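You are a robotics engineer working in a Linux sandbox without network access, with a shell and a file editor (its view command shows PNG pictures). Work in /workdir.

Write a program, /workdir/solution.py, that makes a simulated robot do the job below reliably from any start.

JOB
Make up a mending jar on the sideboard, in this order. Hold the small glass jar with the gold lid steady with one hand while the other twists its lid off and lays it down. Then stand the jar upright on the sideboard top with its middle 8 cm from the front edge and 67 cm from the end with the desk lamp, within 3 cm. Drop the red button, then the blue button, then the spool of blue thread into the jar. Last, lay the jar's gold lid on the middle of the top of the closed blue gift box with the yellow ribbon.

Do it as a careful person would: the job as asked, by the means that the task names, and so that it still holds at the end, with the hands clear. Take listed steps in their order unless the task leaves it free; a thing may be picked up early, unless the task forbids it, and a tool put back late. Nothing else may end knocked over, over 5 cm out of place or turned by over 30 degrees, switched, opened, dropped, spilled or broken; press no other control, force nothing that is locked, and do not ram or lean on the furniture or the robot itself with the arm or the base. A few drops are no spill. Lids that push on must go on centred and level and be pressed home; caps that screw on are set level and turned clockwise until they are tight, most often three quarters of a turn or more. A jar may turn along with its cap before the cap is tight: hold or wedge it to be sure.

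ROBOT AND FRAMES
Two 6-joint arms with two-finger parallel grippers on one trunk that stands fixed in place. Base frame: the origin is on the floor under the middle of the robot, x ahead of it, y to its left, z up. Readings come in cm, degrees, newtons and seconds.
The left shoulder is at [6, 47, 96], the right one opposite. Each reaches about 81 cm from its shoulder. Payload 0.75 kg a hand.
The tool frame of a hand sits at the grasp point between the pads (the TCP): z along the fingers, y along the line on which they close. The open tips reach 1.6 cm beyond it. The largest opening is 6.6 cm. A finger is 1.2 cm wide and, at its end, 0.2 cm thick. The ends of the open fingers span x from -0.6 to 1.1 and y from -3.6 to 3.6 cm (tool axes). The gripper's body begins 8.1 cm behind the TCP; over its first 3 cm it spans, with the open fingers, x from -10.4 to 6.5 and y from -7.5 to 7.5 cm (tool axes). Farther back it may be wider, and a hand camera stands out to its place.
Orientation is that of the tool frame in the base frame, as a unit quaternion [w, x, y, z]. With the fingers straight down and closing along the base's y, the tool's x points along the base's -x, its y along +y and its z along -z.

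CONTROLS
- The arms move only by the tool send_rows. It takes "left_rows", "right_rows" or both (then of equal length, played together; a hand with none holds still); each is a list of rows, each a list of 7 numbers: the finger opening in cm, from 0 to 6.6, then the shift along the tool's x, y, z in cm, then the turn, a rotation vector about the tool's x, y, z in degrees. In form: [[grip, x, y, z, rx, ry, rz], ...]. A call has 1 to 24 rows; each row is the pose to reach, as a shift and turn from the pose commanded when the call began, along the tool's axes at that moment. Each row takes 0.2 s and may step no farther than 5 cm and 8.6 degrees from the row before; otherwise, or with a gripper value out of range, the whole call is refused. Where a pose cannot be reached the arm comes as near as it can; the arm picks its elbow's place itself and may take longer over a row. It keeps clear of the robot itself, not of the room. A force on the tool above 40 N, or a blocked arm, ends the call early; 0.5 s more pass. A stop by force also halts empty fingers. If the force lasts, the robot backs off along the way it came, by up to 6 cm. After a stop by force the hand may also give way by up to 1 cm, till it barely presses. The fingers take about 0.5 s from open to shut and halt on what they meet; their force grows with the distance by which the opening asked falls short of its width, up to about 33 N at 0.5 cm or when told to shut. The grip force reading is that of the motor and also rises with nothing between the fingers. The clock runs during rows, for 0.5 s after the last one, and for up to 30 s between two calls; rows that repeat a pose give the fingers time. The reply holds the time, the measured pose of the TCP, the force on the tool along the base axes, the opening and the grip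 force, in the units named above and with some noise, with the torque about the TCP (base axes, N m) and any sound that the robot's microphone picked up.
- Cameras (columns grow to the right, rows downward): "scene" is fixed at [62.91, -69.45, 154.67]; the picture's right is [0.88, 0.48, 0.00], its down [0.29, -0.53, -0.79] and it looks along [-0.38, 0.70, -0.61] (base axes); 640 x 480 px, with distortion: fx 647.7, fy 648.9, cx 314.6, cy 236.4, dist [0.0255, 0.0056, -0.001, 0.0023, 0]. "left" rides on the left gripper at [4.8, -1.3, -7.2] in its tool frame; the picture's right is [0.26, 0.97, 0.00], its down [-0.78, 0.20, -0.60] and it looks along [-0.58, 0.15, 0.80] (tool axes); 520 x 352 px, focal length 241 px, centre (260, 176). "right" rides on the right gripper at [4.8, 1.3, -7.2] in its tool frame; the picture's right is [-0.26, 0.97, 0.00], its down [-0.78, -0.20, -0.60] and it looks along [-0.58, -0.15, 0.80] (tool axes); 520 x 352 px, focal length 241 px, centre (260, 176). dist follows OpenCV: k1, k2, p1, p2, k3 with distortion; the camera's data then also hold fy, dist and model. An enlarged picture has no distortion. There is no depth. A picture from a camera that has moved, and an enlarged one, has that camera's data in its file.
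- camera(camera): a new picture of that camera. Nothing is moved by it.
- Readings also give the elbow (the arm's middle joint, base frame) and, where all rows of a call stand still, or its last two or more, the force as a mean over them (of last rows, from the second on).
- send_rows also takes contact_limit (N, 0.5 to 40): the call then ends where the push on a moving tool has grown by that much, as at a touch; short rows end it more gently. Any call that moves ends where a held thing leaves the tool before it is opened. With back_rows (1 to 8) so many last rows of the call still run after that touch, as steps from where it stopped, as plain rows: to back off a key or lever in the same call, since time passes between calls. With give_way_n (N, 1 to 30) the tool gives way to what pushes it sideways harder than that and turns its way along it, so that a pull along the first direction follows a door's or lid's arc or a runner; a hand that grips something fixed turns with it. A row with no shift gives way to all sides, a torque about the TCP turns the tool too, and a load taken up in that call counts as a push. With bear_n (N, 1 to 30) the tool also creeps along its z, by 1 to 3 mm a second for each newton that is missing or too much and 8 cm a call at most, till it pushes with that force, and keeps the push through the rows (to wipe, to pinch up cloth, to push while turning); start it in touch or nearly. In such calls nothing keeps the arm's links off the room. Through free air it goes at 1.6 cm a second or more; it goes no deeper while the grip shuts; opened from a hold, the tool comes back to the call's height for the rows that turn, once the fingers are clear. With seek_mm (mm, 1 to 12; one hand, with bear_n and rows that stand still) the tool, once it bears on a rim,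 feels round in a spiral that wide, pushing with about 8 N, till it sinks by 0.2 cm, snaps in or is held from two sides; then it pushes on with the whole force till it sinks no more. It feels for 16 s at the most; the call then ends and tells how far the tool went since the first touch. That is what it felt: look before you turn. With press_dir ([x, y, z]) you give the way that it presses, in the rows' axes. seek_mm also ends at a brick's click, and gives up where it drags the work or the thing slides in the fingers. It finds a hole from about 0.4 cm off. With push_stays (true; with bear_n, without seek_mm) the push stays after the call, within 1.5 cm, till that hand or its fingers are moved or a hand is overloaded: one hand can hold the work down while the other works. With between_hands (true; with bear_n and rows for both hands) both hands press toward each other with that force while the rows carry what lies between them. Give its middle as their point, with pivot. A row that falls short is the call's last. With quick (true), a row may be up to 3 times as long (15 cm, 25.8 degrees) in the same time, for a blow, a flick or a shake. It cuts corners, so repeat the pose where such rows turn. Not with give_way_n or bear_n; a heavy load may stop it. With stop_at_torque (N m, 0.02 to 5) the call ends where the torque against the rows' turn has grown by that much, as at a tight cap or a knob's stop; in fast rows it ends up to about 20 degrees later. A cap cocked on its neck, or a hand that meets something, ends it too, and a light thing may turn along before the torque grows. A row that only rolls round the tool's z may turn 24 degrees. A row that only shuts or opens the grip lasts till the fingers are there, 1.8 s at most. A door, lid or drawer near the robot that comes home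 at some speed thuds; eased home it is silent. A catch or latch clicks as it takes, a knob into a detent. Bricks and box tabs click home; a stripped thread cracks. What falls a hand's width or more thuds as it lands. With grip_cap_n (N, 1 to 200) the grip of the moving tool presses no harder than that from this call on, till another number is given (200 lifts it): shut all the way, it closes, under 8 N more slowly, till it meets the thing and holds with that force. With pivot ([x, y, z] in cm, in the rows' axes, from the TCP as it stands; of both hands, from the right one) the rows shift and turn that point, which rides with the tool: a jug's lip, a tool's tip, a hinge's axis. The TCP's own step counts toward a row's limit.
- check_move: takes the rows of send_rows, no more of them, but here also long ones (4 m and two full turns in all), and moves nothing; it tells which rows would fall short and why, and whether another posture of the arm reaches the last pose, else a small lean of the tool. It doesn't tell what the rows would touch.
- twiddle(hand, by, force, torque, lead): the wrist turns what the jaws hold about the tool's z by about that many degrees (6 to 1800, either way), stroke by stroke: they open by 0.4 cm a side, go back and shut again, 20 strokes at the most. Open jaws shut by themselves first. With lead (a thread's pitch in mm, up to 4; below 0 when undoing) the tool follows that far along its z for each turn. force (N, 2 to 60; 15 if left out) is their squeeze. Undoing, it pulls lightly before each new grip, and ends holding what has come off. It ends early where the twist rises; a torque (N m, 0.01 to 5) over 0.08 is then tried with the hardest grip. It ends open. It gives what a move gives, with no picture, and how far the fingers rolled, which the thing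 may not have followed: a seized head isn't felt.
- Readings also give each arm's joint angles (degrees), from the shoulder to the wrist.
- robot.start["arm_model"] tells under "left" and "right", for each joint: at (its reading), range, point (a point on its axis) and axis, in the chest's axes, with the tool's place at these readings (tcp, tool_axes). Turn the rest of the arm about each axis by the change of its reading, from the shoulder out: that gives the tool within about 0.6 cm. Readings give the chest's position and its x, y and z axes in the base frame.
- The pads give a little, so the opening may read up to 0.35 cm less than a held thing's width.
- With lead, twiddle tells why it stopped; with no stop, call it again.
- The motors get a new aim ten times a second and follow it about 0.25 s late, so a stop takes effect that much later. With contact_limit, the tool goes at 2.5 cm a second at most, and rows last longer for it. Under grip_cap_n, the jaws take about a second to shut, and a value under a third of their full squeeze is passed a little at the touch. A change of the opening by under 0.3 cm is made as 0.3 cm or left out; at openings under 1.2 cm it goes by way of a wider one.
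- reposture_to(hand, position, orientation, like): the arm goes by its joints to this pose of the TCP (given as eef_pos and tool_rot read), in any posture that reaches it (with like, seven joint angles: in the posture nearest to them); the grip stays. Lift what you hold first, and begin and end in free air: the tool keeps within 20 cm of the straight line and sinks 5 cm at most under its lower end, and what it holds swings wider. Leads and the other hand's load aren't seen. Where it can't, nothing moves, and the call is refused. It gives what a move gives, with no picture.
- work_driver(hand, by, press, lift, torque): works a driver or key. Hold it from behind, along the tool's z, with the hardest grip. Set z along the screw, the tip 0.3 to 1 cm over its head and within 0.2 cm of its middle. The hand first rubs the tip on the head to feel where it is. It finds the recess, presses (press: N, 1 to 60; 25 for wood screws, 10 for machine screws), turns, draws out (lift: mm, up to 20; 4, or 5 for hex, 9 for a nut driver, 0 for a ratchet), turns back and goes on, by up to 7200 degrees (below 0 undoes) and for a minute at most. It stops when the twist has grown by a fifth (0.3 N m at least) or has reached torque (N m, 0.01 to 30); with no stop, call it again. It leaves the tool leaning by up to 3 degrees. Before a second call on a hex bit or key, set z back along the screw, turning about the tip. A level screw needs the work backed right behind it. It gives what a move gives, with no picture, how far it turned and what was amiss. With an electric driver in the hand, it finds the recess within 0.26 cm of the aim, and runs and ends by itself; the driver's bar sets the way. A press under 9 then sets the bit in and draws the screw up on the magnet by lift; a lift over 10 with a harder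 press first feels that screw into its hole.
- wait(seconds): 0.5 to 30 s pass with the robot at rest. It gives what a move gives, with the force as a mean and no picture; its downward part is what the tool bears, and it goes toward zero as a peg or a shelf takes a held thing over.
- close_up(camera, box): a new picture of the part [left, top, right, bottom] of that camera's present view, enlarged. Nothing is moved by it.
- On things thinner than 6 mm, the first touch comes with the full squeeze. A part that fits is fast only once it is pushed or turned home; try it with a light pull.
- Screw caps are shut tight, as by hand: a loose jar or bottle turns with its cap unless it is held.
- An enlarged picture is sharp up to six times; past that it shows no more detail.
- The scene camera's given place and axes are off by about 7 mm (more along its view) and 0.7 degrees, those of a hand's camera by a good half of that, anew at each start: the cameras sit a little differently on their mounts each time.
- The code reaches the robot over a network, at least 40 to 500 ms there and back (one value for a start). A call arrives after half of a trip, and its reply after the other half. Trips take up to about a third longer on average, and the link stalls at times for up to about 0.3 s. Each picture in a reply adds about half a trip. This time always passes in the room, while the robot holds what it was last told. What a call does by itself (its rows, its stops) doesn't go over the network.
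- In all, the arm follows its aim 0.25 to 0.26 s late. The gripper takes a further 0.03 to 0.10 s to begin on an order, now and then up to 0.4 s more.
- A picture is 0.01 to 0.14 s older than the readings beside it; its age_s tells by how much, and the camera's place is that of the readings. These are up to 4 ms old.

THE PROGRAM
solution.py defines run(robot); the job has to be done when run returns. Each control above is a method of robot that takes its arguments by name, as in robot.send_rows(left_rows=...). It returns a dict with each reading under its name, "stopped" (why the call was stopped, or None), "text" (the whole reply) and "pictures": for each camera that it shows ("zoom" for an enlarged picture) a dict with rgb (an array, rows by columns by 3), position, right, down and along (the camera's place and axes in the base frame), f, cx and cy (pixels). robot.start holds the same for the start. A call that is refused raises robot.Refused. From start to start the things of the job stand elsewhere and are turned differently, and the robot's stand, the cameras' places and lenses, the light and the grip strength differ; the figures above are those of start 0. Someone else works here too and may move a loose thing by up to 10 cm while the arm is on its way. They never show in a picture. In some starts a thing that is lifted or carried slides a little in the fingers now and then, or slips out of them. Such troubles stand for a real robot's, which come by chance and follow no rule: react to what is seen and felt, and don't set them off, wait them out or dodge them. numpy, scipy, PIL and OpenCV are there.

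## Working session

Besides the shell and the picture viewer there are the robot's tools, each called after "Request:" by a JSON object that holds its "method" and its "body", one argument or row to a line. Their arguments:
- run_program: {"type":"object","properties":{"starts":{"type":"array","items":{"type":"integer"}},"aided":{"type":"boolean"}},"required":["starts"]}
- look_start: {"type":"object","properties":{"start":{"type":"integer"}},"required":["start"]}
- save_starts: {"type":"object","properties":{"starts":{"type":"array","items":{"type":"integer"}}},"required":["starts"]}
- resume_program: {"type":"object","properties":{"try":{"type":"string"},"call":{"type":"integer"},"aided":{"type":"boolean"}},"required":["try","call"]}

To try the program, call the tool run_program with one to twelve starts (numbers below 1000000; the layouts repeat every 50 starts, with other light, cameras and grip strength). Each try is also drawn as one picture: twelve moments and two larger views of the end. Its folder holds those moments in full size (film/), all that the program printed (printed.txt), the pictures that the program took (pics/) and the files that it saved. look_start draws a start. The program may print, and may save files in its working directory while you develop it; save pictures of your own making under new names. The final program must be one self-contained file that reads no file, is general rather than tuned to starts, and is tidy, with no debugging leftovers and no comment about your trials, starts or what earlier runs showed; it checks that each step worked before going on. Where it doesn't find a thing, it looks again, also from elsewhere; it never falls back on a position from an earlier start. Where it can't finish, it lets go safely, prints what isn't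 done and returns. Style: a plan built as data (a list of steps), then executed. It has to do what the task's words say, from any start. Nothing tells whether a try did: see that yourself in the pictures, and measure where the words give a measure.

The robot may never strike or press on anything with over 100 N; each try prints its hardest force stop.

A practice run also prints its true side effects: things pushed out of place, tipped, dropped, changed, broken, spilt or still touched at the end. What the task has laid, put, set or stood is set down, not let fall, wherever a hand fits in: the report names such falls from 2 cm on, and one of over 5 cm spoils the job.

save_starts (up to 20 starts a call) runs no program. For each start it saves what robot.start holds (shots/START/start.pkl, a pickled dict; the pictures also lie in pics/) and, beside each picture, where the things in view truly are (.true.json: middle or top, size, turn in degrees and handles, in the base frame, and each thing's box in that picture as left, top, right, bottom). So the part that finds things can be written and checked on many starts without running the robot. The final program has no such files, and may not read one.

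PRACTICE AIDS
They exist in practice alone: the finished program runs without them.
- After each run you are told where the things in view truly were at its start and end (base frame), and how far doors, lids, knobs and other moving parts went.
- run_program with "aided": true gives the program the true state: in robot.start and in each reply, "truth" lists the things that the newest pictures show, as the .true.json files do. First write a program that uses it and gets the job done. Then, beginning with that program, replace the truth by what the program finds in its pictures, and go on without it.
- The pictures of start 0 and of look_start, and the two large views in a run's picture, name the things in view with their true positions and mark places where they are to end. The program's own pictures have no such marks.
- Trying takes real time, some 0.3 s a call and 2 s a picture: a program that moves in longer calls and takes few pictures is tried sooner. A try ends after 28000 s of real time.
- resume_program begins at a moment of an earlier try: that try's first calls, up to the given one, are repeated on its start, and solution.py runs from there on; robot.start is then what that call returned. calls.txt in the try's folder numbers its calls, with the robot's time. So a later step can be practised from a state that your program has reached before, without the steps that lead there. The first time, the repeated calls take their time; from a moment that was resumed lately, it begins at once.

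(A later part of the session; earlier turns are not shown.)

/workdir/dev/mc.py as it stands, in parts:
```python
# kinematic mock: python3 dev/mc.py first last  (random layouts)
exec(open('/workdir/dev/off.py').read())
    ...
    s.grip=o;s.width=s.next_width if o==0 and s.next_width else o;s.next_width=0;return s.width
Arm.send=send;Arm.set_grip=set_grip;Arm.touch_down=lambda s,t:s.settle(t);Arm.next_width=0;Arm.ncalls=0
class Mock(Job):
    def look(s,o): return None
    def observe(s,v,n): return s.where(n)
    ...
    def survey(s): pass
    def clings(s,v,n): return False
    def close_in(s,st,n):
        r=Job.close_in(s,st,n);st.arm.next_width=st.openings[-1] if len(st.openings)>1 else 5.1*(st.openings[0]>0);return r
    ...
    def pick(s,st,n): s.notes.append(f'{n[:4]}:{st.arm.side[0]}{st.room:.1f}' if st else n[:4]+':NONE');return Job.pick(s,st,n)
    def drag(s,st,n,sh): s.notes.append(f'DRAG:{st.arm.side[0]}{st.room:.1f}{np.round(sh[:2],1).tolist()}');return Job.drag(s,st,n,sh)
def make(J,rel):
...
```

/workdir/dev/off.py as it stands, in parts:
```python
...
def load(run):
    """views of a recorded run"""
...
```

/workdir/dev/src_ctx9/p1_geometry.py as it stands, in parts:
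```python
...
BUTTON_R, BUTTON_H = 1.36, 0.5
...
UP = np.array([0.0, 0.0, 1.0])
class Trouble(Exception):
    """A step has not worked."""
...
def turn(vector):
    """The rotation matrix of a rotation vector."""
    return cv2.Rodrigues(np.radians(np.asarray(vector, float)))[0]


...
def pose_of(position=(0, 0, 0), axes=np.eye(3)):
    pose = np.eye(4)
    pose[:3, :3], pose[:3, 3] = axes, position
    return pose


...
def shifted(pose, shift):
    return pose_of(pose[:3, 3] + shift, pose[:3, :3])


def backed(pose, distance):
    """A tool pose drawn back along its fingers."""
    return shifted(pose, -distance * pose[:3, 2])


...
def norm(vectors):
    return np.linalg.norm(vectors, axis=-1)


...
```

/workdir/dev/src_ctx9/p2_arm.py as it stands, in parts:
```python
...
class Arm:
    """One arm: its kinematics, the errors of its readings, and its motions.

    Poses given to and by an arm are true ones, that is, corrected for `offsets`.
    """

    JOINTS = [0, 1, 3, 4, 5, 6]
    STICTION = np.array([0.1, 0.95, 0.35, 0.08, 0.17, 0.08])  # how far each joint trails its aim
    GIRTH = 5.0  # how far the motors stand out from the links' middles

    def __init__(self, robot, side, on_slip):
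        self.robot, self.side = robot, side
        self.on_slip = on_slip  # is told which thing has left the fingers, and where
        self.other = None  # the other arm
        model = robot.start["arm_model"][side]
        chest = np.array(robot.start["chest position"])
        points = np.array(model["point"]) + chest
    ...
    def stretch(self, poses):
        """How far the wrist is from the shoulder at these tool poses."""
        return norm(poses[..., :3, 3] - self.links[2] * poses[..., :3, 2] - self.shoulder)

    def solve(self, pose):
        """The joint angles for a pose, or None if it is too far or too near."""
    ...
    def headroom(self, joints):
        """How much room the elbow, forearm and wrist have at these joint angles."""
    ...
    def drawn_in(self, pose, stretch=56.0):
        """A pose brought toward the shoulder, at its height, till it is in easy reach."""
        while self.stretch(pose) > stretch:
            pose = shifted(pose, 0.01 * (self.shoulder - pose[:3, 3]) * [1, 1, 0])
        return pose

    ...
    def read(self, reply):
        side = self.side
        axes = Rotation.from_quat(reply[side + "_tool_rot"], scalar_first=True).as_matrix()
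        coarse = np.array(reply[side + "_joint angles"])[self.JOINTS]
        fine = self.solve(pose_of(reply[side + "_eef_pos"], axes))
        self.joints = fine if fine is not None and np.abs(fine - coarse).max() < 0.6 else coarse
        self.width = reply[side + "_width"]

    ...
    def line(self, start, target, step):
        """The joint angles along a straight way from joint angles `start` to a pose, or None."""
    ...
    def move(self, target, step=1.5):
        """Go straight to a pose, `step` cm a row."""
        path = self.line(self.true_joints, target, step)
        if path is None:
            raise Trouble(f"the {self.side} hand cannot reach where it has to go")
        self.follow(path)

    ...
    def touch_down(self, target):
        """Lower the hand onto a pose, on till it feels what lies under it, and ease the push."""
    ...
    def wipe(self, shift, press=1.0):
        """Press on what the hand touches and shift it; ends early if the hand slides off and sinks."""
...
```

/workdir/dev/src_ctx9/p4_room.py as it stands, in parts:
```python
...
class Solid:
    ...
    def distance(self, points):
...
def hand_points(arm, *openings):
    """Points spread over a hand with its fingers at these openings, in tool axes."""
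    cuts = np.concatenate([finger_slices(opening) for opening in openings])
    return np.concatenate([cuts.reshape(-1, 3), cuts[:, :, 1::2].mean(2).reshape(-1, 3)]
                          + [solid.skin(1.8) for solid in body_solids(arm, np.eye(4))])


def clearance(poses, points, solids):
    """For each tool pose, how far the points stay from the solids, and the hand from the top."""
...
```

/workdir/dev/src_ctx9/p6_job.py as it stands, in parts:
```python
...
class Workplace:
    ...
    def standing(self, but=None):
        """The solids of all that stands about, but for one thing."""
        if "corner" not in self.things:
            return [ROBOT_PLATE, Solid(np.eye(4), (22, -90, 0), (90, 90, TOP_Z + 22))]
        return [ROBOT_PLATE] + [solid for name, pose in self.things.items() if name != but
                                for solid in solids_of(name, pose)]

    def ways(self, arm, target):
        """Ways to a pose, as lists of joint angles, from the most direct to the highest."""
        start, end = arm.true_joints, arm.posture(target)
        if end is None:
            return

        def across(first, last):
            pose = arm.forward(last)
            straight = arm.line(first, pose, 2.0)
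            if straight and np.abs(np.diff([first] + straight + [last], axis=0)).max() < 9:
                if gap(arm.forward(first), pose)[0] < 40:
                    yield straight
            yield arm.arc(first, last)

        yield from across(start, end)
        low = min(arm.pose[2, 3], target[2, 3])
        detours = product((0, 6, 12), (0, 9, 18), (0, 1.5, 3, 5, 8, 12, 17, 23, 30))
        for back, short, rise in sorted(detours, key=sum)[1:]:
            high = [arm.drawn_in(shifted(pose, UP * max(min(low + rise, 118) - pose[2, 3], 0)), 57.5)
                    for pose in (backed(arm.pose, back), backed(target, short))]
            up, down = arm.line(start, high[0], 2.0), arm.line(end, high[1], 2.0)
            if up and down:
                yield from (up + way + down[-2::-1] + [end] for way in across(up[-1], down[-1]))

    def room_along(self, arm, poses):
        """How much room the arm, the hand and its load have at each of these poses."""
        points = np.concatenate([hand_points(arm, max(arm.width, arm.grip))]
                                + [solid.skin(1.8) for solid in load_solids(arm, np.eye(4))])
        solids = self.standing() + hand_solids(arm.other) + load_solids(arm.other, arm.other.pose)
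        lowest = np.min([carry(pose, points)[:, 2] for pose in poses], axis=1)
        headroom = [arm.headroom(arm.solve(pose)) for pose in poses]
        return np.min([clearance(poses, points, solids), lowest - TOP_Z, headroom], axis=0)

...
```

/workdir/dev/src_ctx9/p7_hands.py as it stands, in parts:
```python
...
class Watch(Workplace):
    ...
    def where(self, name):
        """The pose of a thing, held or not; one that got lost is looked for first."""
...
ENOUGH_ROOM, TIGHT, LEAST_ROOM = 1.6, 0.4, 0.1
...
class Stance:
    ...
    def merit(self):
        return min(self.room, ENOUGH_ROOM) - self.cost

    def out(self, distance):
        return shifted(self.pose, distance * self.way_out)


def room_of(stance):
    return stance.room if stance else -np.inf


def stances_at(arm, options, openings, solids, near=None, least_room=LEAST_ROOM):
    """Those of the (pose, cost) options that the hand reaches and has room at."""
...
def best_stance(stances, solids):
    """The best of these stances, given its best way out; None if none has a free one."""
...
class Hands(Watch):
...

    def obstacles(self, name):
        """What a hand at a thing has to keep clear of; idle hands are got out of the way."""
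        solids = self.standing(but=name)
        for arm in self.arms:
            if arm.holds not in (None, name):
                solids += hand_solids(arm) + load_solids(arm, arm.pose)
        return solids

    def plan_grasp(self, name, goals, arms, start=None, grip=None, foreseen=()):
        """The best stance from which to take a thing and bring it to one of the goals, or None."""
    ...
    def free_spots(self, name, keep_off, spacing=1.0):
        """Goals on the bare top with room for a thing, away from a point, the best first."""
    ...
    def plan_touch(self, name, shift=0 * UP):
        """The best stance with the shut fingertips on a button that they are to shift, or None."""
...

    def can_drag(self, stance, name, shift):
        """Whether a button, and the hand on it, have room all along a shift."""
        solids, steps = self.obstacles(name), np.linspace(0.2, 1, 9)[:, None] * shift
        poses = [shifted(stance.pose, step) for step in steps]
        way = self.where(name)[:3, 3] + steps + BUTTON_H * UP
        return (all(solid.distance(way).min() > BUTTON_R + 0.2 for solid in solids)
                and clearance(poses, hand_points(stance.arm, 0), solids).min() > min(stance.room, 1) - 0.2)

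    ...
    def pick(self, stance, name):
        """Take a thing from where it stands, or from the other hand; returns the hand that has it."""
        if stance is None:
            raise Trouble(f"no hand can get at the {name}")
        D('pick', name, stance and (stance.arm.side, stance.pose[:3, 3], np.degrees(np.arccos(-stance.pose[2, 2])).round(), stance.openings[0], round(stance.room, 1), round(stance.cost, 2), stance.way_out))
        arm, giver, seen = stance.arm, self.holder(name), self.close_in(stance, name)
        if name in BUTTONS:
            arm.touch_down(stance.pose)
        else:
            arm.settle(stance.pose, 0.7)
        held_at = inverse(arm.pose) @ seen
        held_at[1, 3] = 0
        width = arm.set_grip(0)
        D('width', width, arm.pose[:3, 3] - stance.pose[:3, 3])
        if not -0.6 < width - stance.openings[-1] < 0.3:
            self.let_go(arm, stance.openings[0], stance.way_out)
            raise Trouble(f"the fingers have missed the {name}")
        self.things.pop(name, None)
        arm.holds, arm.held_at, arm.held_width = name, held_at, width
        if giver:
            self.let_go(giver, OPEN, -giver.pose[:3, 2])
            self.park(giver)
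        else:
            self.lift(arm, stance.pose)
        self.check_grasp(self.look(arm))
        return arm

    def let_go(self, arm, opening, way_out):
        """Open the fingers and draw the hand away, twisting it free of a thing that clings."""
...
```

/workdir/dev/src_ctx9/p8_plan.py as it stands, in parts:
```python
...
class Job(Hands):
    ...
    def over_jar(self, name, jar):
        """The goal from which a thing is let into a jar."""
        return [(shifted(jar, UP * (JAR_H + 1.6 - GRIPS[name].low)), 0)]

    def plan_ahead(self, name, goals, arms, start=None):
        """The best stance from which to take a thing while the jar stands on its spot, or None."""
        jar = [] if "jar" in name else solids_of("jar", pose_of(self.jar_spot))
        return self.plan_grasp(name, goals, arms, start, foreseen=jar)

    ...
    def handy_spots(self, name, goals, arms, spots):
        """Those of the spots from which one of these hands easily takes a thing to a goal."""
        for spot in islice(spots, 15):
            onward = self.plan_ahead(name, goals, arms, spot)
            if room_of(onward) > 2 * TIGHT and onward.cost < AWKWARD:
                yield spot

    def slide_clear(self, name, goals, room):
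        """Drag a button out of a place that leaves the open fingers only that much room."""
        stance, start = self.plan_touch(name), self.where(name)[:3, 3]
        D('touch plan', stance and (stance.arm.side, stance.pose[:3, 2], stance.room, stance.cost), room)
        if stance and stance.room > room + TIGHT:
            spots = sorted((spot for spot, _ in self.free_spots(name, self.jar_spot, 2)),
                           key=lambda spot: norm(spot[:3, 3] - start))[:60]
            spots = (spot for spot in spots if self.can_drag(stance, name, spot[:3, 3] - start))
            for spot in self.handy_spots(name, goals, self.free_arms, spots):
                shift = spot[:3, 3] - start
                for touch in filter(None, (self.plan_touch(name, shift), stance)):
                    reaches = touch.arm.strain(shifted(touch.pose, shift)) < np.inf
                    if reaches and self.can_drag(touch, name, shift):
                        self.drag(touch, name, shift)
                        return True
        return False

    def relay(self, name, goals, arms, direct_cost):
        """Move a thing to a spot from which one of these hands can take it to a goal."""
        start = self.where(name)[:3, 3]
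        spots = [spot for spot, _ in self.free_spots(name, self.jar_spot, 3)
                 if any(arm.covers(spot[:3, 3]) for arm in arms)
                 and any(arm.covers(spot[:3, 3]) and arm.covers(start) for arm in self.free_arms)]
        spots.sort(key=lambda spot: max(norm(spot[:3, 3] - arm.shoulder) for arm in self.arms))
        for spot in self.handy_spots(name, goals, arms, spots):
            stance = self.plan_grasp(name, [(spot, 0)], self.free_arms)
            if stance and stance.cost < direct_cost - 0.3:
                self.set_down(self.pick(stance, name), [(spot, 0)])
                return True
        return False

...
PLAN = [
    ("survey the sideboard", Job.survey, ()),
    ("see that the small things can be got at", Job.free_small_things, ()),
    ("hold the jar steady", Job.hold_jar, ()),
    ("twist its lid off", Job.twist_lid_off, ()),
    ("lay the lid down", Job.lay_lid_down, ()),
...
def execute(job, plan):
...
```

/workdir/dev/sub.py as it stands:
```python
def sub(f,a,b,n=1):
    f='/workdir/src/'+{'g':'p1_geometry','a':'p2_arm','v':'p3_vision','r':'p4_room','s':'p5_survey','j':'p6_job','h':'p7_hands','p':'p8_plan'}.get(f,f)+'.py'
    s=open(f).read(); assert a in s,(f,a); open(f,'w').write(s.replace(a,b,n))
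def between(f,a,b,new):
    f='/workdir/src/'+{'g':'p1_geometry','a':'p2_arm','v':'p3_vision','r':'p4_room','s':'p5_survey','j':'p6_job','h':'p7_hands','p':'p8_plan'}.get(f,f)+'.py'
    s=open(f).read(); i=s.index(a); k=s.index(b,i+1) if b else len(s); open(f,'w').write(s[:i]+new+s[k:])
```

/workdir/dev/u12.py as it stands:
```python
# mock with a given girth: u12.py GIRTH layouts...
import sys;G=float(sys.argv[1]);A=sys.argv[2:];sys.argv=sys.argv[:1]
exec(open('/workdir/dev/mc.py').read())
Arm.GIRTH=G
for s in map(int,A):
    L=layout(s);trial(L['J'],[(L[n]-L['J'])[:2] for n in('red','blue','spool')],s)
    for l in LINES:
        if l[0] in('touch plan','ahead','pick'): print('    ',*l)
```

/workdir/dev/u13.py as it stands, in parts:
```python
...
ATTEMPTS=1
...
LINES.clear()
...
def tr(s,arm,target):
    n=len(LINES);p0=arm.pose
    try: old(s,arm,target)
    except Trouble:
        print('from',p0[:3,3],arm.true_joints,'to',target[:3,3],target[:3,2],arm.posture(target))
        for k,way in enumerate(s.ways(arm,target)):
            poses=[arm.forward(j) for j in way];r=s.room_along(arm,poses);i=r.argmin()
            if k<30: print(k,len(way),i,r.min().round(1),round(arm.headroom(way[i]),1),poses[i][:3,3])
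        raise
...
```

```bash
cd /workdir && python3 - <<'E'
exec(open('dev/sub.py').read())
sub('a',"GIRTH = 5.0","GIRTH = 5.8")
between('h',"    def drag(","    def close_in(",'''    def way_off(self, arm, pose, name):
        """The direction in which the shut fingers can leave a button from a pose, or None."""
        solids = self.obstacles(name)
        stance = best_stance(stances_at(arm, [(pose, 0)], (0,), solids), solids)
        return stance and stance.way_out

    def drag(self, stance, name, shift):
        """Slide a button over the top under the shut fingertips."""
        arm, seen = stance.arm, self.close_in(stance, name)
        arm.touch_down(stance.pose)
        arm.wipe(shift)
        self.things[name] = shifted(seen, (arm.pose - stance.pose)[:3, 3] * [1, 1, 0])
        way_out = self.way_off(arm, arm.pose, name)
        self.let_go(arm, 0, stance.way_out if way_out is None else way_out)
        self.observe(self.look(arm), name)

''')
between('p',"                for touch in filter(None, (self.plan_touch(name, shift), stance)):","        return False",'''                touches = filter(None, (self.plan_touch(name, shift), stance))
                for part, touch in product((shift, 0.7 * shift, 0.4 * shift), touches):
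                    way_out = self.way_off(touch.arm, shifted(touch.pose, part), name)
                    if way_out is not None and self.can_drag(touch, name, part):
                        self.drag(touch, name, part)
                        return True
''')
s=open('dev/mc.py').read()
s=s.replace("Arm.send=send;","if os.environ.get('FULL'): Arm.wipe=lambda s,sh:s.move(shifted(s.pose,sh),.5)\nArm.send=send;")
open('dev/mc.py','w').write(s)
E
(python3 dev/u12.py 5.8 13 14 > /tmp/a.txt 2>&1 &  FULL=1 python3 dev/u12.py 5.8 13 14 > /tmp/b.txt 2>&1; wait); cut -c1-330 /tmp/a.txt | grep -v 'pick [cjbsl]\|ahead'; echo; cut -c1-330 /tmp/b.txt | grep -v 'pick [cjbsl]\|ahead'
```

```text
13 FAIL [40  8] [[11.2, -4.1], [-3.9, -21.2], [-14.0, -21.6]] clos:l1.6 jar:r1.2 DRAG:l1.3[2.6, 3.4] DRAG:l1.6[-0.7, 7.9] red :l1.3 H0.2 83s drop the red button into the jar: the left hand finds no free way
     touch plan ('left', array([-0.24, -0.64, -0.73]), np.float64(1.6275162237616945), np.float64(1.0187802018892773)) -inf
     touch plan ('left', array([-0.05, -0.74, -0.67]), np.float64(1.5216973972395873), np.float64(0.26247814550523957)) 0.2954733944622161
     pick red button ('left', array([52.59,  8.64, 81.6 ]), np.float64(52.0), 4.4, np.float64(1.3), np.float64(2.06), array([0., 0., 1.]))
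14 ok [45 13] [[10.0, -4.2], [-13.3, -27.2], [-9.0, -21.1]] clos:l1.8 jar:r1.2 DRAG:l0.5[0.9, 11.9] DRAG:l1.5[1.7, 6.4] DRAG:l1.6[0.1, 4.1] red :l0.5 blue:r4.7 spoo:r2.3 lid:r1.8 lid:l1.8 H0.8 105s
     touch plan ('left', array([-0.24, -0.74, -0.63]), np.float64(0.6773808099962366), np.float64(0.8608536081382432)) -inf
     touch plan ('left', array([-0.28, -0.72, -0.63]), np.float64(1.6166861827231473), np.float64(1.1062658825369214)) -inf
     touch plan ('left', array([-0.14, -0.68, -0.72]), np.float64(1.6228953521909995), np.float64(0.5354858231921656)) 0.16399515467269649
     pick red button ('left', array([56.13, 16.61, 81.27]), np.float64(44.0), 4.4, np.float64(0.5), np.float64(1.59), array([0.24, 0.65, 0.72]))

13 FAIL [40  8] [[11.2, -4.1], [-3.9, -21.2], [-14.0, -21.6]] clos:l1.6 jar:r1.2 DRAG:l1.3[2.6, 3.4] red :l0.8 red :l0.8 H0.3 113s drop the red button into the jar: the left hand finds no free way
     touch plan ('left', array([-0.24, -0.64, -0.73]), np.float64(1.6275162237616945), np.float64(1.0187802018892773)) -inf
     pick red button ('left', array([54.  ,  8.03, 81.27]), np.float64(44.0), 4.4, np.float64(0.8), np.float64(1.7), array([0.1 , 0.36, 0.93]))
     pick red button ('left', array([54.  ,  8.03, 81.27]), np.float64(44.0), 4.4, np.float64(0.8), np.float64(1.7), array([0.1 , 0.36, 0.93]))
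14 ok [45 13] [[10.0, -4.2], [-13.3, -27.2], [-9.0, -21.1]] clos:l1.8 jar:r1.2 DRAG:l0.5[0.9, 11.9] red :l1.8 red :l1.8 blue:r4.7 spoo:r2.3 lid:r1.8 lid:l1.8 H0.8 41s drop the red button into the jar: the left hand finds no free way
     touch plan ('left', array([-0.24, -0.74, -0.63]), np.float64(0.6773808099962366), np.float64(0.8608536081382432)) -inf
     pick red button ('left', array([55.93, 20.88, 81.75]), np.float64(28.0), 4.4, np.float64(1.8), np.float64(0.7), array([0.08, 0.46, 0.88]))
     pick red button ('left', array([55.93, 20.88, 81.75]), np.float64(28.0), 4.4, np.float64(1.8), np.float64(0.7), array([0.08, 0.46, 0.88]))
```

```bash
cd /workdir && sed -i 's/if k<30: print/if k<12: print/' dev/u13.py && (python3 dev/u13.py 13 > /tmp/a.txt 2>&1 &  FULL=1 python3 dev/u13.py 13 > /tmp/b.txt 2>&1; wait); cut -c1-200 /tmp/a.txt; echo;  cut -c1-200 /tmp/b.txt;  FULL=1 python3 dev/u13.py 14 | cut -c1-200
```

```text
from [52.94  8.04 83.6 ] [ 25.41  63.78  37.75  52.62  82.61 -98.88] to [31.46 -6.26 89.6 ] [ 0.79 -0.07 -0.62] [ 79.32  43.9   68.79 -57.37  64.28  99.62]
0 35 16 -3.5 11.8 [41.25  3.09 80.  ]
1 38 11 -3.5 6.0 [44.71  6.05 82.26]
2 38 14 -3.5 8.1 [42.73  5.37 82.07]
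3 39 14 -3.5 7.2 [43.19  5.84 84.14]
4 41 19 -3.5 8.9 [42.57  7.32 81.91]
5 41 19 -3.5 8.9 [42.57  7.32 81.91]
6 42 19 -3.3 9.6 [41.43  4.46 86.11]
7 42 16 -3.5 11.2 [37.61  3.49 82.45]
8 41 19 -3.5 8.9 [42.57  7.32 81.91]
9 43 11 -3.5 6.4 [43.17  5.1  83.86]
10 41 17 -3.5 7.2 [43.89  7.9  83.53]
11 46 24 -1.4 11.4 [39.76  3.25 90.05]
the left hand finds no free way
travel right [ 16.32 -32.27 114.02] 1 0.9 [ 55. -31. 103.   0. 108.   0.]
travel left [52.4   8.89 87.08] 11 -0.6 [  26.   55.   49.   46.   77. -153.]
travel left [53.05  9.93 87.75] 1 0.0 [  27.   49.   56.   38.   69. -144.]
travel left [52.59  8.64 88.6 ] 2 -0.8 [ 24.  60.  40.  52.  84. -98.]

from [53.24 10.87 88.56] [  26.85   51.57   48.27   45.14   78.65 -149.38] to [54.67 10.56 87.76] [-0.18 -0.67 -0.72] [23.78 54.23 48.39 45.32 74.89 87.35]
0 51 34 -2.0 0.6 [53.93  9.93 88.49]
1 53 35 -1.6 0.5 [53.57 10.21 89.6 ]
2 54 35 -1.6 0.5 [53.57 10.22 90.76]
3 56 36 -1.2 0.5 [53.09 10.59 92.76]
4 56 37 -2.3 0.1 [54.2  11.06 89.8 ]
5 56 37 -1.9 0.1 [53.82 11.33 90.86]
6 59 37 -0.7 0.5 [52.62 10.95 95.76]
7 57 35 -3.0 -1.4 [54.9  14.61 93.29]
8 57 37 -1.9 0.1 [53.8  11.35 91.93]
9 57 35 -3.0 -1.4 [54.9  14.61 93.29]
10 58 37 -1.6 0.1 [53.44 11.62 93.35]
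11 63 55 -0.1 -0.1 [52.29 12.34 99.76]
the left hand finds no free way
travel right [ 16.32 -32.27 114.02] 1 0.9 [ 55. -31. 103.   0. 108.   0.]
travel left [52.4   8.89 87.08] 11 -0.6 [  26.   55.   49.   46.   77. -153.]
from [56.26 21.25 88.68] [12.52 49.56 55.99 52.41 84.64 24.77] to [56.5  24.12 87.93] [-0.08 -0.46 -0.88] [ 14.66  43.5   62.12  29.12  74.07 -93.41]
0 26 8 0.2 2.1 [55.82 21.34 89.73]
1 27 4 1.1 1.4 [55.52 20.28 90.19]
2 28 9 0.2 2.0 [55.82 21.34 90.25]
3 29 5 1.1 1.4 [55.5  20.28 90.37]
4 29 9 0.2 2.0 [55.82 21.34 90.93]
5 30 5 1.1 1.4 [55.49 20.28 90.79]
6 31 10 0.2 1.8 [55.82 21.34 92.93]
7 32 6 1.1 1.4 [55.49 20.28 92.79]
8 30 2 -1.2 -1.2 [56.91 24.39 94.34]
9 31 2 -1.2 -1.2 [56.91 24.39 94.34]
10 30 2 -1.2 -1.2 [56.91 24.39 94.34]
11 31 2 -1.2 -1.2 [56.91 24.39 94.34]
the left hand finds no free way
travel right [ 16.32 -32.27 114.02] 1 0.9 [ 55. -31. 103.   0. 108.   0.]
travel left [56.3  12.29 87.96] 15 -0.9 [20. 60. 40. 53. 82. 33.]
```

```bash
cd /workdir && python3 - <<'E'
exec(open('dev/sub.py').read())
between('j',"        detours = product((0, 6, 12)","            up, down = arm.line(",'''        detours = product((0, 6, 12), (0, 9, 18), (0, 1.5, 3, 5, 8, 12, 17, 23, 30), (0, 20))
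        for back, short, rise, slant in sorted(detours, key=sum)[1:]:
            upward = turn([-arm.sign * slant, 0, 0]) @ UP / np.cos(np.radians(slant))  # toward the middle
            high = [arm.drawn_in(shifted(pose, upward * max(min(low + rise, 118) - pose[2, 3], 0)), 57.5)
                    for pose in (backed(arm.pose, back), backed(target, short))]
''')
sub('j','''        headroom = [arm.headroom(arm.solve(pose)) for pose in poses]
''','''        headroom = [arm.headroom(arm.solve(pose)) + 0.8 for pose in poses]
''')
E
python3 -c "
import numpy as np,cv2
print(cv2.Rodrigues(np.radians([20.,0,0]))[0]@[0,0,1])
import pickle;st=pickle.load(open('shots/0/start.pkl','rb'));print(st['arm_model']['left']['axis'][0],st['arm_model']['right']['axis'][0])"
(python3 dev/u12.py 5.8 13 14 > /tmp/a.txt 2>&1 &  FULL=1 python3 dev/u12.py 5.8 13 14 > /tmp/b.txt 2>&1; wait); cut -c1-330 /tmp/a.txt | grep -v 'pick [cjbsl]\|ahead'; echo; cut -c1-330 /tmp/b.txt | grep -v 'pick [cjbsl]\|ahead'
```

```text
[ 0.         -0.34202014  0.93969262]
[0.0, 0.0, -1.0] [0.0, 0.0, 1.0]
13 ok [40  8] [[11.2, -4.1], [-3.9, -21.2], [-14.0, -21.6]] clos:l1.6 jar:r1.2 DRAG:l1.3[2.6, 3.4] DRAG:l1.6[-0.7, 7.9] red :l1.3 blue:r1.8 spoo:r3.0 lid:r1.6 H0.3 108s
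     touch plan ('left', array([-0.24, -0.64, -0.73]), np.float64(1.6275162237616945), np.float64(1.0187802018892773)) -inf
     touch plan ('left', array([-0.05, -0.74, -0.67]), np.float64(1.5216973972395873), np.float64(0.26247814550523957)) 0.2954733944622161
     pick red button ('left', array([52.59,  8.64, 81.6 ]), np.float64(52.0), 4.4, np.float64(1.3), np.float64(2.06), array([0., 0., 1.]))
14 ok [45 13] [[10.0, -4.2], [-13.3, -27.2], [-9.0, -21.1]] clos:l1.8 jar:r1.2 DRAG:l0.5[0.9, 11.9] DRAG:l1.5[1.7, 6.4] DRAG:l1.6[0.1, 4.1] red :l0.5 blue:r4.7 spoo:r2.3 lid:r1.8 lid:l1.8 H1.0 112s
     touch plan ('left', array([-0.24, -0.74, -0.63]), np.float64(0.6773808099962366), np.float64(0.8608536081382432)) -inf
     touch plan ('left', array([-0.28, -0.72, -0.63]), np.float64(1.6166861827231473), np.float64(1.1062658825369214)) -inf
     touch plan ('left', array([-0.14, -0.68, -0.72]), np.float64(1.6228953521909995), np.float64(0.5354858231921656)) 0.16399515467269649
     pick red button ('left', array([56.13, 16.61, 81.27]), np.float64(44.0), 4.4, np.float64(0.5), np.float64(1.59), array([0.24, 0.65, 0.72]))

13 ok [40  8] [[11.2, -4.1], [-3.9, -21.2], [-14.0, -21.6]] clos:l1.6 jar:r1.2 DRAG:l1.3[2.6, 3.4] red :l0.8 blue:r1.8 spoo:r3.0 lid:r1.6 H0.3 96s
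     touch plan ('left', array([-0.24, -0.64, -0.73]), np.float64(1.6275162237616945), np.float64(1.0187802018892773)) -inf
     pick red button ('left', array([54.  ,  8.03, 81.27]), np.float64(44.0), 4.4, np.float64(0.8), np.float64(1.7), array([0.1 , 0.36, 0.93]))
14 ok [45 13] [[10.0, -4.2], [-13.3, -27.2], [-9.0, -21.1]] clos:l1.8 jar:r1.2 DRAG:l0.5[0.9, 11.9] red :l1.8 blue:r4.7 spoo:r2.3 lid:r1.8 lid:l1.8 H0.8 43s
     touch plan ('left', array([-0.24, -0.74, -0.63]), np.float64(0.6773808099962366), np.float64(0.8608536081382432)) -inf
     pick red button ('left', array([55.93, 20.88, 81.75]), np.float64(28.0), 4.4, np.float64(1.8), np.float64(0.7), array([0.08, 0.46, 0.88]))
```

```bash
cd /workdir && cat > dev/u15.py <<'E'
# mock of the red button's step for places behind the gift box: u15.py part parts
import sys;A=sys.argv[1:];sys.argv=sys.argv[:1]
exec(open('/workdir/dev/mc.py').read())
ATTEMPTS=2
cases=[(J,r) for J in ((40,8),(40,13),(40,18),(45,13),(45,18),(50,18),(40,3)) for r in ((9.6,-3),(10,-6.2),(10,-9.8),(12,-3),(12,-6.5),(12.5,-10),(14,-4))
       if norm(np.add(J,r)-(6,47))<float(A[2])]
base={}
for k,(J,r) in enumerate(cases):
    if k%int(A[1])!=int(A[0]): continue
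    if J not in base:
        job=make(np.array(J,float),[np.array(r),np.array((-4,-22.)),np.array((-13,-22.))])
        with contextlib.redirect_stdout(io.StringIO()): execute(job,PLAN[2:6])
        base[J]=job
    job=copy.deepcopy(base[J]);job.notes=[];job.things['red button']=pose_of((*np.add(J,r),80));t=time.time();out=io.StringIO()
    with contextlib.redirect_stdout(out): execute(job,PLAN[6:7])
    print('FAIL' if 'Not done' in out.getvalue() else 'ok',J,r,f'd{norm(np.add(J,r)-(6,47)):.0f}',*job.notes,f'H{job.left.least:.1f} {time.time()-t:.0f}s',*dict.fromkeys(l[32:] for l in out.getvalue().split('\n') if l.startswith('drop')),flush=True)
E
(FULL=1 python3 dev/u15.py 0 2 64.5 > /tmp/a.txt 2>&1 &  FULL=1 python3 dev/u15.py 1 2 64.5 > /tmp/b.txt 2>&1; wait); sort /tmp/a.txt /tmp/b.txt | cut -c1-200
```

```text
Still running in the background as job /tmp/bash_jobs.1000/c99aea5e5d08 (pid 11196).
```

```bash
cat /tmp/bash_jobs.1000/c99aea5e5d08/stdout
```

```text
FAIL (40, 13) (10, -9.8) d62 red :NONE red :NONE H9.0 120s : no hand can get at the red button
FAIL (40, 13) (12.5, -10) d64 red :NONE red :NONE H9.0 120s : no hand can get at the red button
FAIL (40, 3) (9.6, -3) d64 red :NONE red :NONE H9.0 79s : no hand can get at the red button
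FAIL (45, 18) (10, -9.8) d63 red :NONE red :NONE H3.6 99s : no hand can get at the red button
FAIL (45, 18) (9.6, -3) d58 red :NONE red :NONE H3.6 131s : no hand can get at the red button
FAIL (50, 18) (10, -6.2) d64 red :NONE red :NONE H9.0 68s : no hand can get at the red button
FAIL (50, 18) (9.6, -3) d62 red :NONE red :NONE H9.0 72s : no hand can get at the red button
ok (40, 13) (10, -6.2) d60 DRAG:l1.6[3.9, 6.9] red :l1.0 H3.6 27s
ok (40, 13) (12, -3) d59 DRAG:l1.6[2.9, 2.7] red :l0.8 H2.2 14s
ok (40, 13) (12, -6.5) d61 DRAG:l1.6[1.2, -1.5] DRAG:l1.6[1.2, -0.9] red :l0.3 H5.2 29s
ok (40, 13) (14, -4) d61 red :l0.4 red :l1.9 H6.3 10s
ok (40, 13) (9.6, -3) d57 DRAG:l1.6[2.3, 5.7] red :l1.5 H2.9 23s
ok (40, 18) (10, -6.2) d56 DRAG:l1.6[1.9, -2.1] red :l0.9 H3.3 12s
ok (40, 18) (10, -9.8) d59 red :l0.4 H3.3 9s
ok (40, 18) (12, -3) d56 red :l1.0 H3.3 2s
ok (40, 18) (12, -6.5) d58 red :l0.8 H3.3 6s
ok (40, 18) (12.5, -10) d61 red :l0.8 H3.3 6s
ok (40, 18) (14, -4) d58 red :l1.0 H3.3 2s
ok (40, 18) (9.6, -3) d54 red :l1.0 H3.3 8s
ok (40, 8) (10, -6.2) d63 DRAG:l0.8[-0.0, 6.4] red :l0.5 H0.3 65s
ok (40, 8) (12, -3) d62 DRAG:l1.6[-0.1, 7.7] red :l1.5 H0.7 14s
ok (40, 8) (14, -4) d64 red :l0.5 H0.7 46s
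ok (40, 8) (9.6, -3) d61 DRAG:l1.6[1.3, 7.7] red :l1.2 H0.1 31s
ok (45, 13) (10, -6.2) d63 DRAG:l0.2[0.9, 11.9] red :l1.5 H1.3 18s
ok (45, 13) (12, -3) d63 DRAG:l1.1[-0.1, 7.7] red :l1.3 H1.2 12s
ok (45, 13) (9.6, -3) d61 DRAG:l0.6[1.3, 7.7] red :l0.8 H0.9 20s
ok (45, 18) (10, -6.2) d60 DRAG:l0.7[-0.1, 15.9] red :l1.6 H2.1 12s
ok (45, 18) (12, -3) d60 DRAG:l1.6[-0.1, 7.7] red :l1.9 H2.6 11s
ok (45, 18) (12, -6.5) d62 DRAG:l0.9[-0.1, 12.2] red :l1.7 H3.1 16s
ok (45, 18) (14, -4) d62 red :l0.5 H3.6 48s
ok (50, 18) (12, -3) d64 DRAG:l0.4[1.9, 8.7] red :l1.9 H2.7 11s
```

```bash
cd /workdir && cat > dev/u16.py <<'E'
import sys;A=sys.argv[1:];sys.argv=sys.argv[:1]
exec(open('/workdir/dev/mc.py').read())
CASES=[((40,13),(10,-9.8)),((40,13),(12.5,-10)),((40,3),(9.6,-3)),((45,18),(10,-9.8)),((45,18),(9.6,-3)),((50,18),(10,-6.2)),((50,18),(9.6,-3)),((45,13),(10.8,-9.4))]
def prepared(J,r):
    job=make(np.array(J,float),[np.array(r),np.array((-4,-22.)),np.array((-13,-22.))])
    del job.things['closed jar'];job.things['jar']=pose_of(job.jar_spot);job.things['lid']=pose_of((J[0]-3,J[1]-33,80))
    return job
if A:
  for J,r in CASES[int(A[0])::int(A[1])]:
    job=prepared(J,r);n='red button';goals=job.over_jar(n,job.things['jar'])
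    old=best_stance;got=[]
    def best_stance(st,so): got.append(max(st,key=lambda s:s.merit,default=None));return old(st,so)
    st=job.plan_touch(n);best_stance=old;b=got[-1]
    print(J,r,'touch',st and (round(st.room,2),st.pose[:3,2]),'raw',b and (b.arm.side,round(b.room,2),round(b.cost,2),b.pose[:3,2],round(b.arm.stretch(b.pose),1),b.arm.solve(b.pose).round()))
    if st:
        start=job.where(n)[:3,3]
        spots=sorted((s for s,_ in job.free_spots(n,job.jar_spot,2)),key=lambda s:norm(s[:3,3]-start))[:60]
        ok=[s for s in spots if job.can_drag(st,n,s[:3,3]-start)]
        print('   farthest',norm(spots[-1][:3,3]-start).round(1),'draggable',[(s[:2,3]-start[:2]).round(1).tolist() for s in ok])
        for s in ok[:15]:
            o=job.plan_ahead(n,goals,job.arms,s);print('     ',(s[:2,3]-start[:2]).round(1),o and (round(o.room,1),round(o.cost,1)),end='')
        print()
E
(python3 dev/u16.py 0 2 > /tmp/a.txt 2>&1 &  python3 dev/u16.py 1 2 > /tmp/b.txt 2>&1; wait); cat /tmp/a.txt /tmp/b.txt | sed -E 's/np.float64//g; s/array//g; s/ +/ /g' | cut -c1-600
```

```text
(40, 13) (10, -9.8) touch ((0.93), ([ 0.04, -0.24, -0.97])) raw ('left', (1.08), (0.75), ([ 0.04, -0.24, -0.97]), (58.8), ([42., 60., 39., 9., 71., 39.]))
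 farthest 22.6 draggable [[0.9, -1.5], [2.9, -0.5]]
 [ 0.9 -1.5] None [ 2.9 -0.5] ((0.2), (0.8))
(40, 3) (9.6, -3) touch ((0.62), ([-0.14, 0.61, -0.78])) raw ('right', (0.64), (0.73), ([-0.13, 0.62, -0.77]), (57.8), ([ 36., 60., 46., 41., 62., -52.]))
 farthest 19.7 draggable []

(45, 18) (9.6, -3) touch ((1.51), ([-0.31, -0.61, -0.73])) raw ('left', (1.61), (1.07), ([-0.32, -0.59, -0.74]), (58.1), ([ 20., 62., 44., 42., 84., -163.]))
 farthest 19.7 draggable [[-0.7, 0.7], [1.3, -0.3], [2.3, 1.7], [2.3, -2.3], [1.3, 3.7], [4.3, -0.3], [1.3, -4.3], [-0.7, 4.7], [4.3, 2.7], [4.3, -3.3], [2.3, 5.7], [3.3, -5.3], [0.3, -6.3], [5.3, 4.7], [2.3, -7.3], [1.3, 7.7], [4.3, 6.7], [5.3, -6.3], [4.3, -8.3], [2.3, 9.7], [5.3, 8.7], [-0.7, 10.7], [4.3, 10.7], [1.3, 11.7], [3.3, 12.7], [0.3, 13.7], [5.3, 13.7], [-1.7, 14.7], [2.3, 14.7], [4.3, 15.7]]
 [-0.7 0.7] None [ 1.3 -0.3] None [2.3 1.7] None [ 2.3 -2.3] None [1.3 3.7] ((0.8), (1.8)) [ 4.3 -0.3] ((0.2), (1.3)) [ 1.3 -4.3] ((0.1), (0.7)) [-0.7 4.7] None [4.3 2.7] ((0.1), (1.1)) [ 4.3 -3.3] ((0.2), (0.9)) [2.3 5.7] ((1.5), (1.6)) [ 3.3 -5.3] ((0.4), (0.7)) [ 0.3 -6.3] None [5.3 4.7] ((0.8), (0.5)) [ 2.3 -7.3] None
(50, 18) (9.6, -3) touch None raw ('left', (-0.89), (0.19), ([ 0.08, -0.83, -0.55]), (53.8), ([15., 55., 66., 68., 57., -7.]))
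(40, 13) (12.5, -10) touch ((1.57), ([ 0.24, -0.19, -0.95])) raw ('left', (1.61), (0.66), ([ 0.24, -0.19, -0.95]), (58.2), ([43., 58., 43., -2., 61., 42.]))
 farthest 24.6 draggable [[-0.6, 0.7], [1.4, -0.3]]
 [-0.6 0.7] None [ 1.4 -0.3] ((0.4), (0.7))
(45, 18) (10, -9.8) touch ((0.71), ([ 0.1 , -0.25, -0.96])) raw ('left', (0.8), (0.71), ([ 0.09, -0.25, -0.96]), (58.7), ([35., 59., 40., 9., 68., 30.]))
 farthest 22.6 draggable [[0.9, -1.5], [2.9, -0.5]]
 [ 0.9 -1.5] None [ 2.9 -0.5] None
(50, 18) (10, -6.2) touch None raw ('left', (-1.02), (0.11), ([ 0.27, -0.6 , -0.76]), (54.0), ([25., 51., 65., 43., 39., -0.]))
(45, 13) (10.8, -9.4) touch None raw ('right', (0.07), (0.63), ([ 0.65, 0.27, -0.71]), (58.0), ([ 52., 62., 45., -35., 38., -6.]))
```

```bash
cd /workdir && cat > dev/u17.py <<'E'
# map of pinch room behind the gift box
import sys;B=sys.argv[1:];sys.argv=sys.argv[:1]
exec(open('/workdir/dev/u16.py').read())
LEAST_ROOM=-1.2;stances_at.__defaults__=(None,-1.2)
for J in eval(B[0]):
    job=prepared(J,(12,-5));n='red button';goals=job.over_jar(n,job.things['jar']);print(J,' x=',list(np.arange(6,16,1.5)))
    for y in np.arange(-11,3,1.5):
        row=[]
        for x in np.arange(6,16,1.5):
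            if norm(np.maximum(np.abs([x,y])-6.6,0))<2: row.append('  .  ');continue
            s=job.plan_grasp(n,goals,job.arms,pose_of((J[0]+x,J[1]+y,80)))
            row.append(f'{s.room:4.1f}{s.arm.side[0]}' if s else '  -  ')
        print(f'{y:5.1f}',*row,flush=True)
E
(timeout 570 python3 dev/u17.py "[(40,13),(45,13)]" > /tmp/a.txt 2>&1 &  timeout 570 python3 dev/u17.py "[(45,18),(40,8)]" > /tmp/b.txt 2>&1; wait); cat /tmp/a.txt /tmp/b.txt | sed -E 's/np.float64//g'
```

```text
(40, 13)  x= [(6.0), (7.5), (9.0), (10.5), (12.0), (13.5), (15.0)]
-11.0 -0.6l -0.7l -0.4l -0.4l -0.0l  0.4l  0.6l
 -9.5 -0.4l -1.0l -0.4l -0.4l -0.4l  0.2l  0.9l
 -8.0   .     .   -0.5l -0.1l  0.5l  0.4l  0.4l
 -6.5   .     .   -0.6l -0.2l -0.0l  0.4l  0.6l
 -5.0   .     .   -1.0l -0.7l -0.5l  1.0l  1.1l
 -3.5   .     .   -0.7l -0.9l -0.5l  1.0l  1.1l
 -2.0   .     .   -0.2l -0.4l  0.8l  1.5l  0.8l
 -0.5   .     .    0.2l  0.8l  1.3l  1.5l  0.9l
  1.0   .     .    0.6l  1.4l  1.7l  1.5l  0.9l
  2.5   .     .    0.6l  1.3l  1.5l  1.7l  0.9l
(45, 13)  x= [(6.0), (7.5), (9.0), (10.5), (12.0), (13.5), (15.0)]
-11.0 -1.0l -1.2l -1.1l -0.9l -0.9l -0.6l -0.3l
 -9.5 -1.1r -1.2l -1.2l -0.9l -0.5l -0.4l -0.5l
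 -8.0   .     .     -   -1.2l -0.9l -0.5l -0.5l
 -6.5   .     .     -   -1.2l -0.8l -1.0l -0.7l
 -5.0   .     .     -   -1.2l -1.2l -1.1l -0.7l
 -3.5   .     .   -1.2l -1.2l -1.2l -1.2l  0.5l
 -2.0   .     .   -1.2l -1.0l -1.1l -1.2l  0.5l
 -0.5   .     .   -0.5l -0.4l -0.7l -1.2l  0.5l
  1.0   .     .   -0.5l  0.4l  0.7l -1.2l  0.9l
  2.5   .     .   -0.3l  0.4l  1.3l  1.4l  0.9l
(45, 18)  x= [(6.0), (7.5), (9.0), (10.5), (12.0), (13.5), (15.0)]
-11.0 -0.6l -0.7l -1.1l -0.9l -0.5l  0.0l  0.6l
 -9.5 -0.4l -1.2l -0.4l -0.4l -0.1l -0.0l  0.6l
 -8.0   .     .   -0.5l -0.1l  0.5l  0.4l  0.3l
 -6.5   .     .   -0.7l -0.2l -0.0l  0.4l  0.2l
 -5.0   .     .   -0.9l -0.7l -0.6l -0.2l  0.2l
 -3.5   .     .   -1.2l -0.7l -0.5l -0.4l  0.9l
 -2.0   .     .   -0.7l -0.7l -0.5l -0.5l  0.3l
 -0.5   .     .   -0.2l  0.1l -0.5l -0.5l  0.5l
  1.0   .     .   -0.2l  0.6l  1.3l  0.1l  0.8l
  2.5   .     .    0.2l  0.7l  1.6l  1.7l  0.9l
(40, 8)  x= [(6.0), (7.5), (9.0), (10.5), (12.0), (13.5), (15.0)]
-11.0 -0.4r -0.7r -1.1l -0.9l -0.9l -0.8l -0.2l
 -9.5  0.1r -0.2r -0.4r -0.8l -0.5l -0.4l -0.2l
 -8.0   .     .   -0.8r -0.6r -0.9r -0.5l -0.2l
 -6.5   .     .   -1.1r -1.0r -0.7r -0.8r  1.0l
 -5.0   .     .     -   -1.1r -0.7r -1.1l  0.5l
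 -3.5   .     .   -1.2l -1.2l -1.2l  0.6l  0.8l
 -2.0   .     .   -0.5l -1.2l -1.2l  0.6l  1.3l
 -0.5   .     .   -0.4l  0.5l  0.6l  1.3l  1.2l
  1.0   .     .    0.1l  0.6l  1.1l  1.2l  1.2l
  2.5   .     .   -0.5l  1.0l  1.1l  1.8l  1.4l
```

```bash
cd /workdir && python3 - <<'E'
exec(open('dev/sub.py').read())
sub('h','''        return min(self.room, ENOUGH_ROOM) - self.cost
''','''        return min(self.room, ENOUGH_ROOM) - 2 * max(TIGHT - self.room, 0) - self.cost
''')
sub('h','''    def obstacles(self, name):
        """What a hand at a thing has to keep clear of; idle hands are got out of the way."""
        solids = self.standing(but=name)
''','''    slack = 0.0  # how closely a hand may brush past things where nothing else gets at one

    def obstacles(self, name):
        """What a hand at a thing has to keep clear of; idle hands are got out of the way."""
        solids = [replace(solid, low=np.add(solid.low, self.slack), high=np.add(solid.high, -self.slack))
                  for solid in self.standing(but=name)]
''')
sub('h','''        if stance is None:
            raise Trouble(f"no hand can get at the {name}")
''','''        if stance is None:
            self.slack = min(self.slack + 0.25, 0.5)
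            raise Trouble(f"no hand can get at the {name}")
''')
sub('h','''        arm.holds, arm.held_at, arm.held_width = name, held_at, width
''','''        arm.holds, arm.held_at, arm.held_width, self.slack = name, held_at, width, 0.0
''')
between('h',"    def can_drag(","    def way_off(",'''    def can_slide(self, name, shift):
        """Whether a button has room all along a shift."""
        way = self.where(name)[:3, 3] + np.linspace(0.2, 1, 9)[:, None] * shift + BUTTON_H * UP
        return all(solid.distance(way).min() > BUTTON_R + 0.2 for solid in self.obstacles(name))

    def can_drag(self, stance, name, shift):
        """Whether the hand on a button has room all along a shift, and a way off at its end."""
        poses = [shifted(stance.pose, share * shift) for share in np.linspace(0.2, 1, 9)]
        room = clearance(poses, hand_points(stance.arm, 0), self.obstacles(name)).min()
        return room > min(stance.room, 1) - 0.2 and self.way_off(stance.arm, poses[-1], name) is not None

''')
sub('p','''        for spot in islice(spots, 15):
''','''        for spot in spots:
''')
sub('p',"        for spot in self.handy_spots(name, goals, arms, spots):","        for spot in self.handy_spots(name, goals, arms, spots[:15]):")
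between('p',"        if stance and stance.room > room + TIGHT:","    def relay(",'''        if room_of(stance) <= room + TIGHT:
            return False
        spots = [spot for spot, _ in self.free_spots(name, self.jar_spot, 2)]
        shifts = sorted((spot[:3, 3] - start for spot in spots), key=norm)[:60]
        shifts = sorted((shift for shift in shifts if self.can_slide(name, shift)),
                        key=lambda shift: not self.can_drag(stance, name, shift))[:35]
        for spot in self.handy_spots(name, goals, self.free_arms, (pose_of(start + way) for way in shifts)):
            shift = spot[:3, 3] - start
            touches = filter(None, (self.plan_touch(name, shift), stance))
            for share, touch in product((1, 0.7, 0.45, 0.25), touches):
                if self.can_drag(touch, name, share * shift):
                    self.drag(touch, name, share * shift)
                    return True
        return False

''')
s=open('dev/u15.py').read()
s=s.replace("ATTEMPTS=2","ATTEMPTS=4").replace("base={}","if len(A)>3: cases=eval(A[3])\nbase={}")
open('dev/u15.py','w').write(s)
E
C="[((40,13),(10,-9.8)),((40,13),(12.5,-10)),((40,3),(9.6,-3)),((45,18),(10,-9.8)),((45,18),(9.6,-3)),((50,18),(10,-6.2)),((50,18),(9.6,-3)),((45,13),(10.8,-9.4))]"
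(FULL=1 python3 dev/u15.py 0 2 64.5 "$C" > /tmp/a.txt 2>&1 &  FULL=1 python3 dev/u15.py 1 2 64.5 "$C" > /tmp/b.txt 2>&1; wait); sort /tmp/a.txt /tmp/b.txt | cut -c1-250
```

```text
Still running in the background as job /tmp/bash_jobs.1000/d1be61c1f8f8 (pid 11329).
```

```bash
cat /tmp/bash_jobs.1000/d1be61c1f8f8/stdout
```

```text
FAIL (40, 3) (9.6, -3) d64 red :NONE red :NONE red :NONE red :NONE H9.0 443s : no hand can get at the red button
FAIL (45, 13) (10.8, -9.4) d66 red :NONE red :NONE red :NONE red :NONE H2.7 400s : no hand can get at the red button
FAIL (50, 18) (10, -6.2) d64 red :NONE red :NONE red :NONE red :NONE H9.0 150s : no hand can get at the red button
ok (40, 13) (10, -9.8) d62 red :NONE red :NONE DRAG:l1.3[0.5, 0.4] DRAG:l1.6[0.4, 0.5] red :l0.7 H9.0 306s : no hand can get at the red button
ok (40, 13) (12.5, -10) d64 red :NONE red :l0.2 H9.0 232s : no hand can get at the red button
ok (45, 18) (10, -9.8) d63 red :NONE red :NONE red :l0.1 H3.6 319s : no hand can get at the red button
ok (45, 18) (9.6, -3) d58 DRAG:l0.8[3.0, 4.7] red :l1.4 H2.9 84s
ok (50, 18) (9.6, -3) d62 DRAG:l0.1[-0.7, 10.7] red :l1.2 H2.3 9s
```

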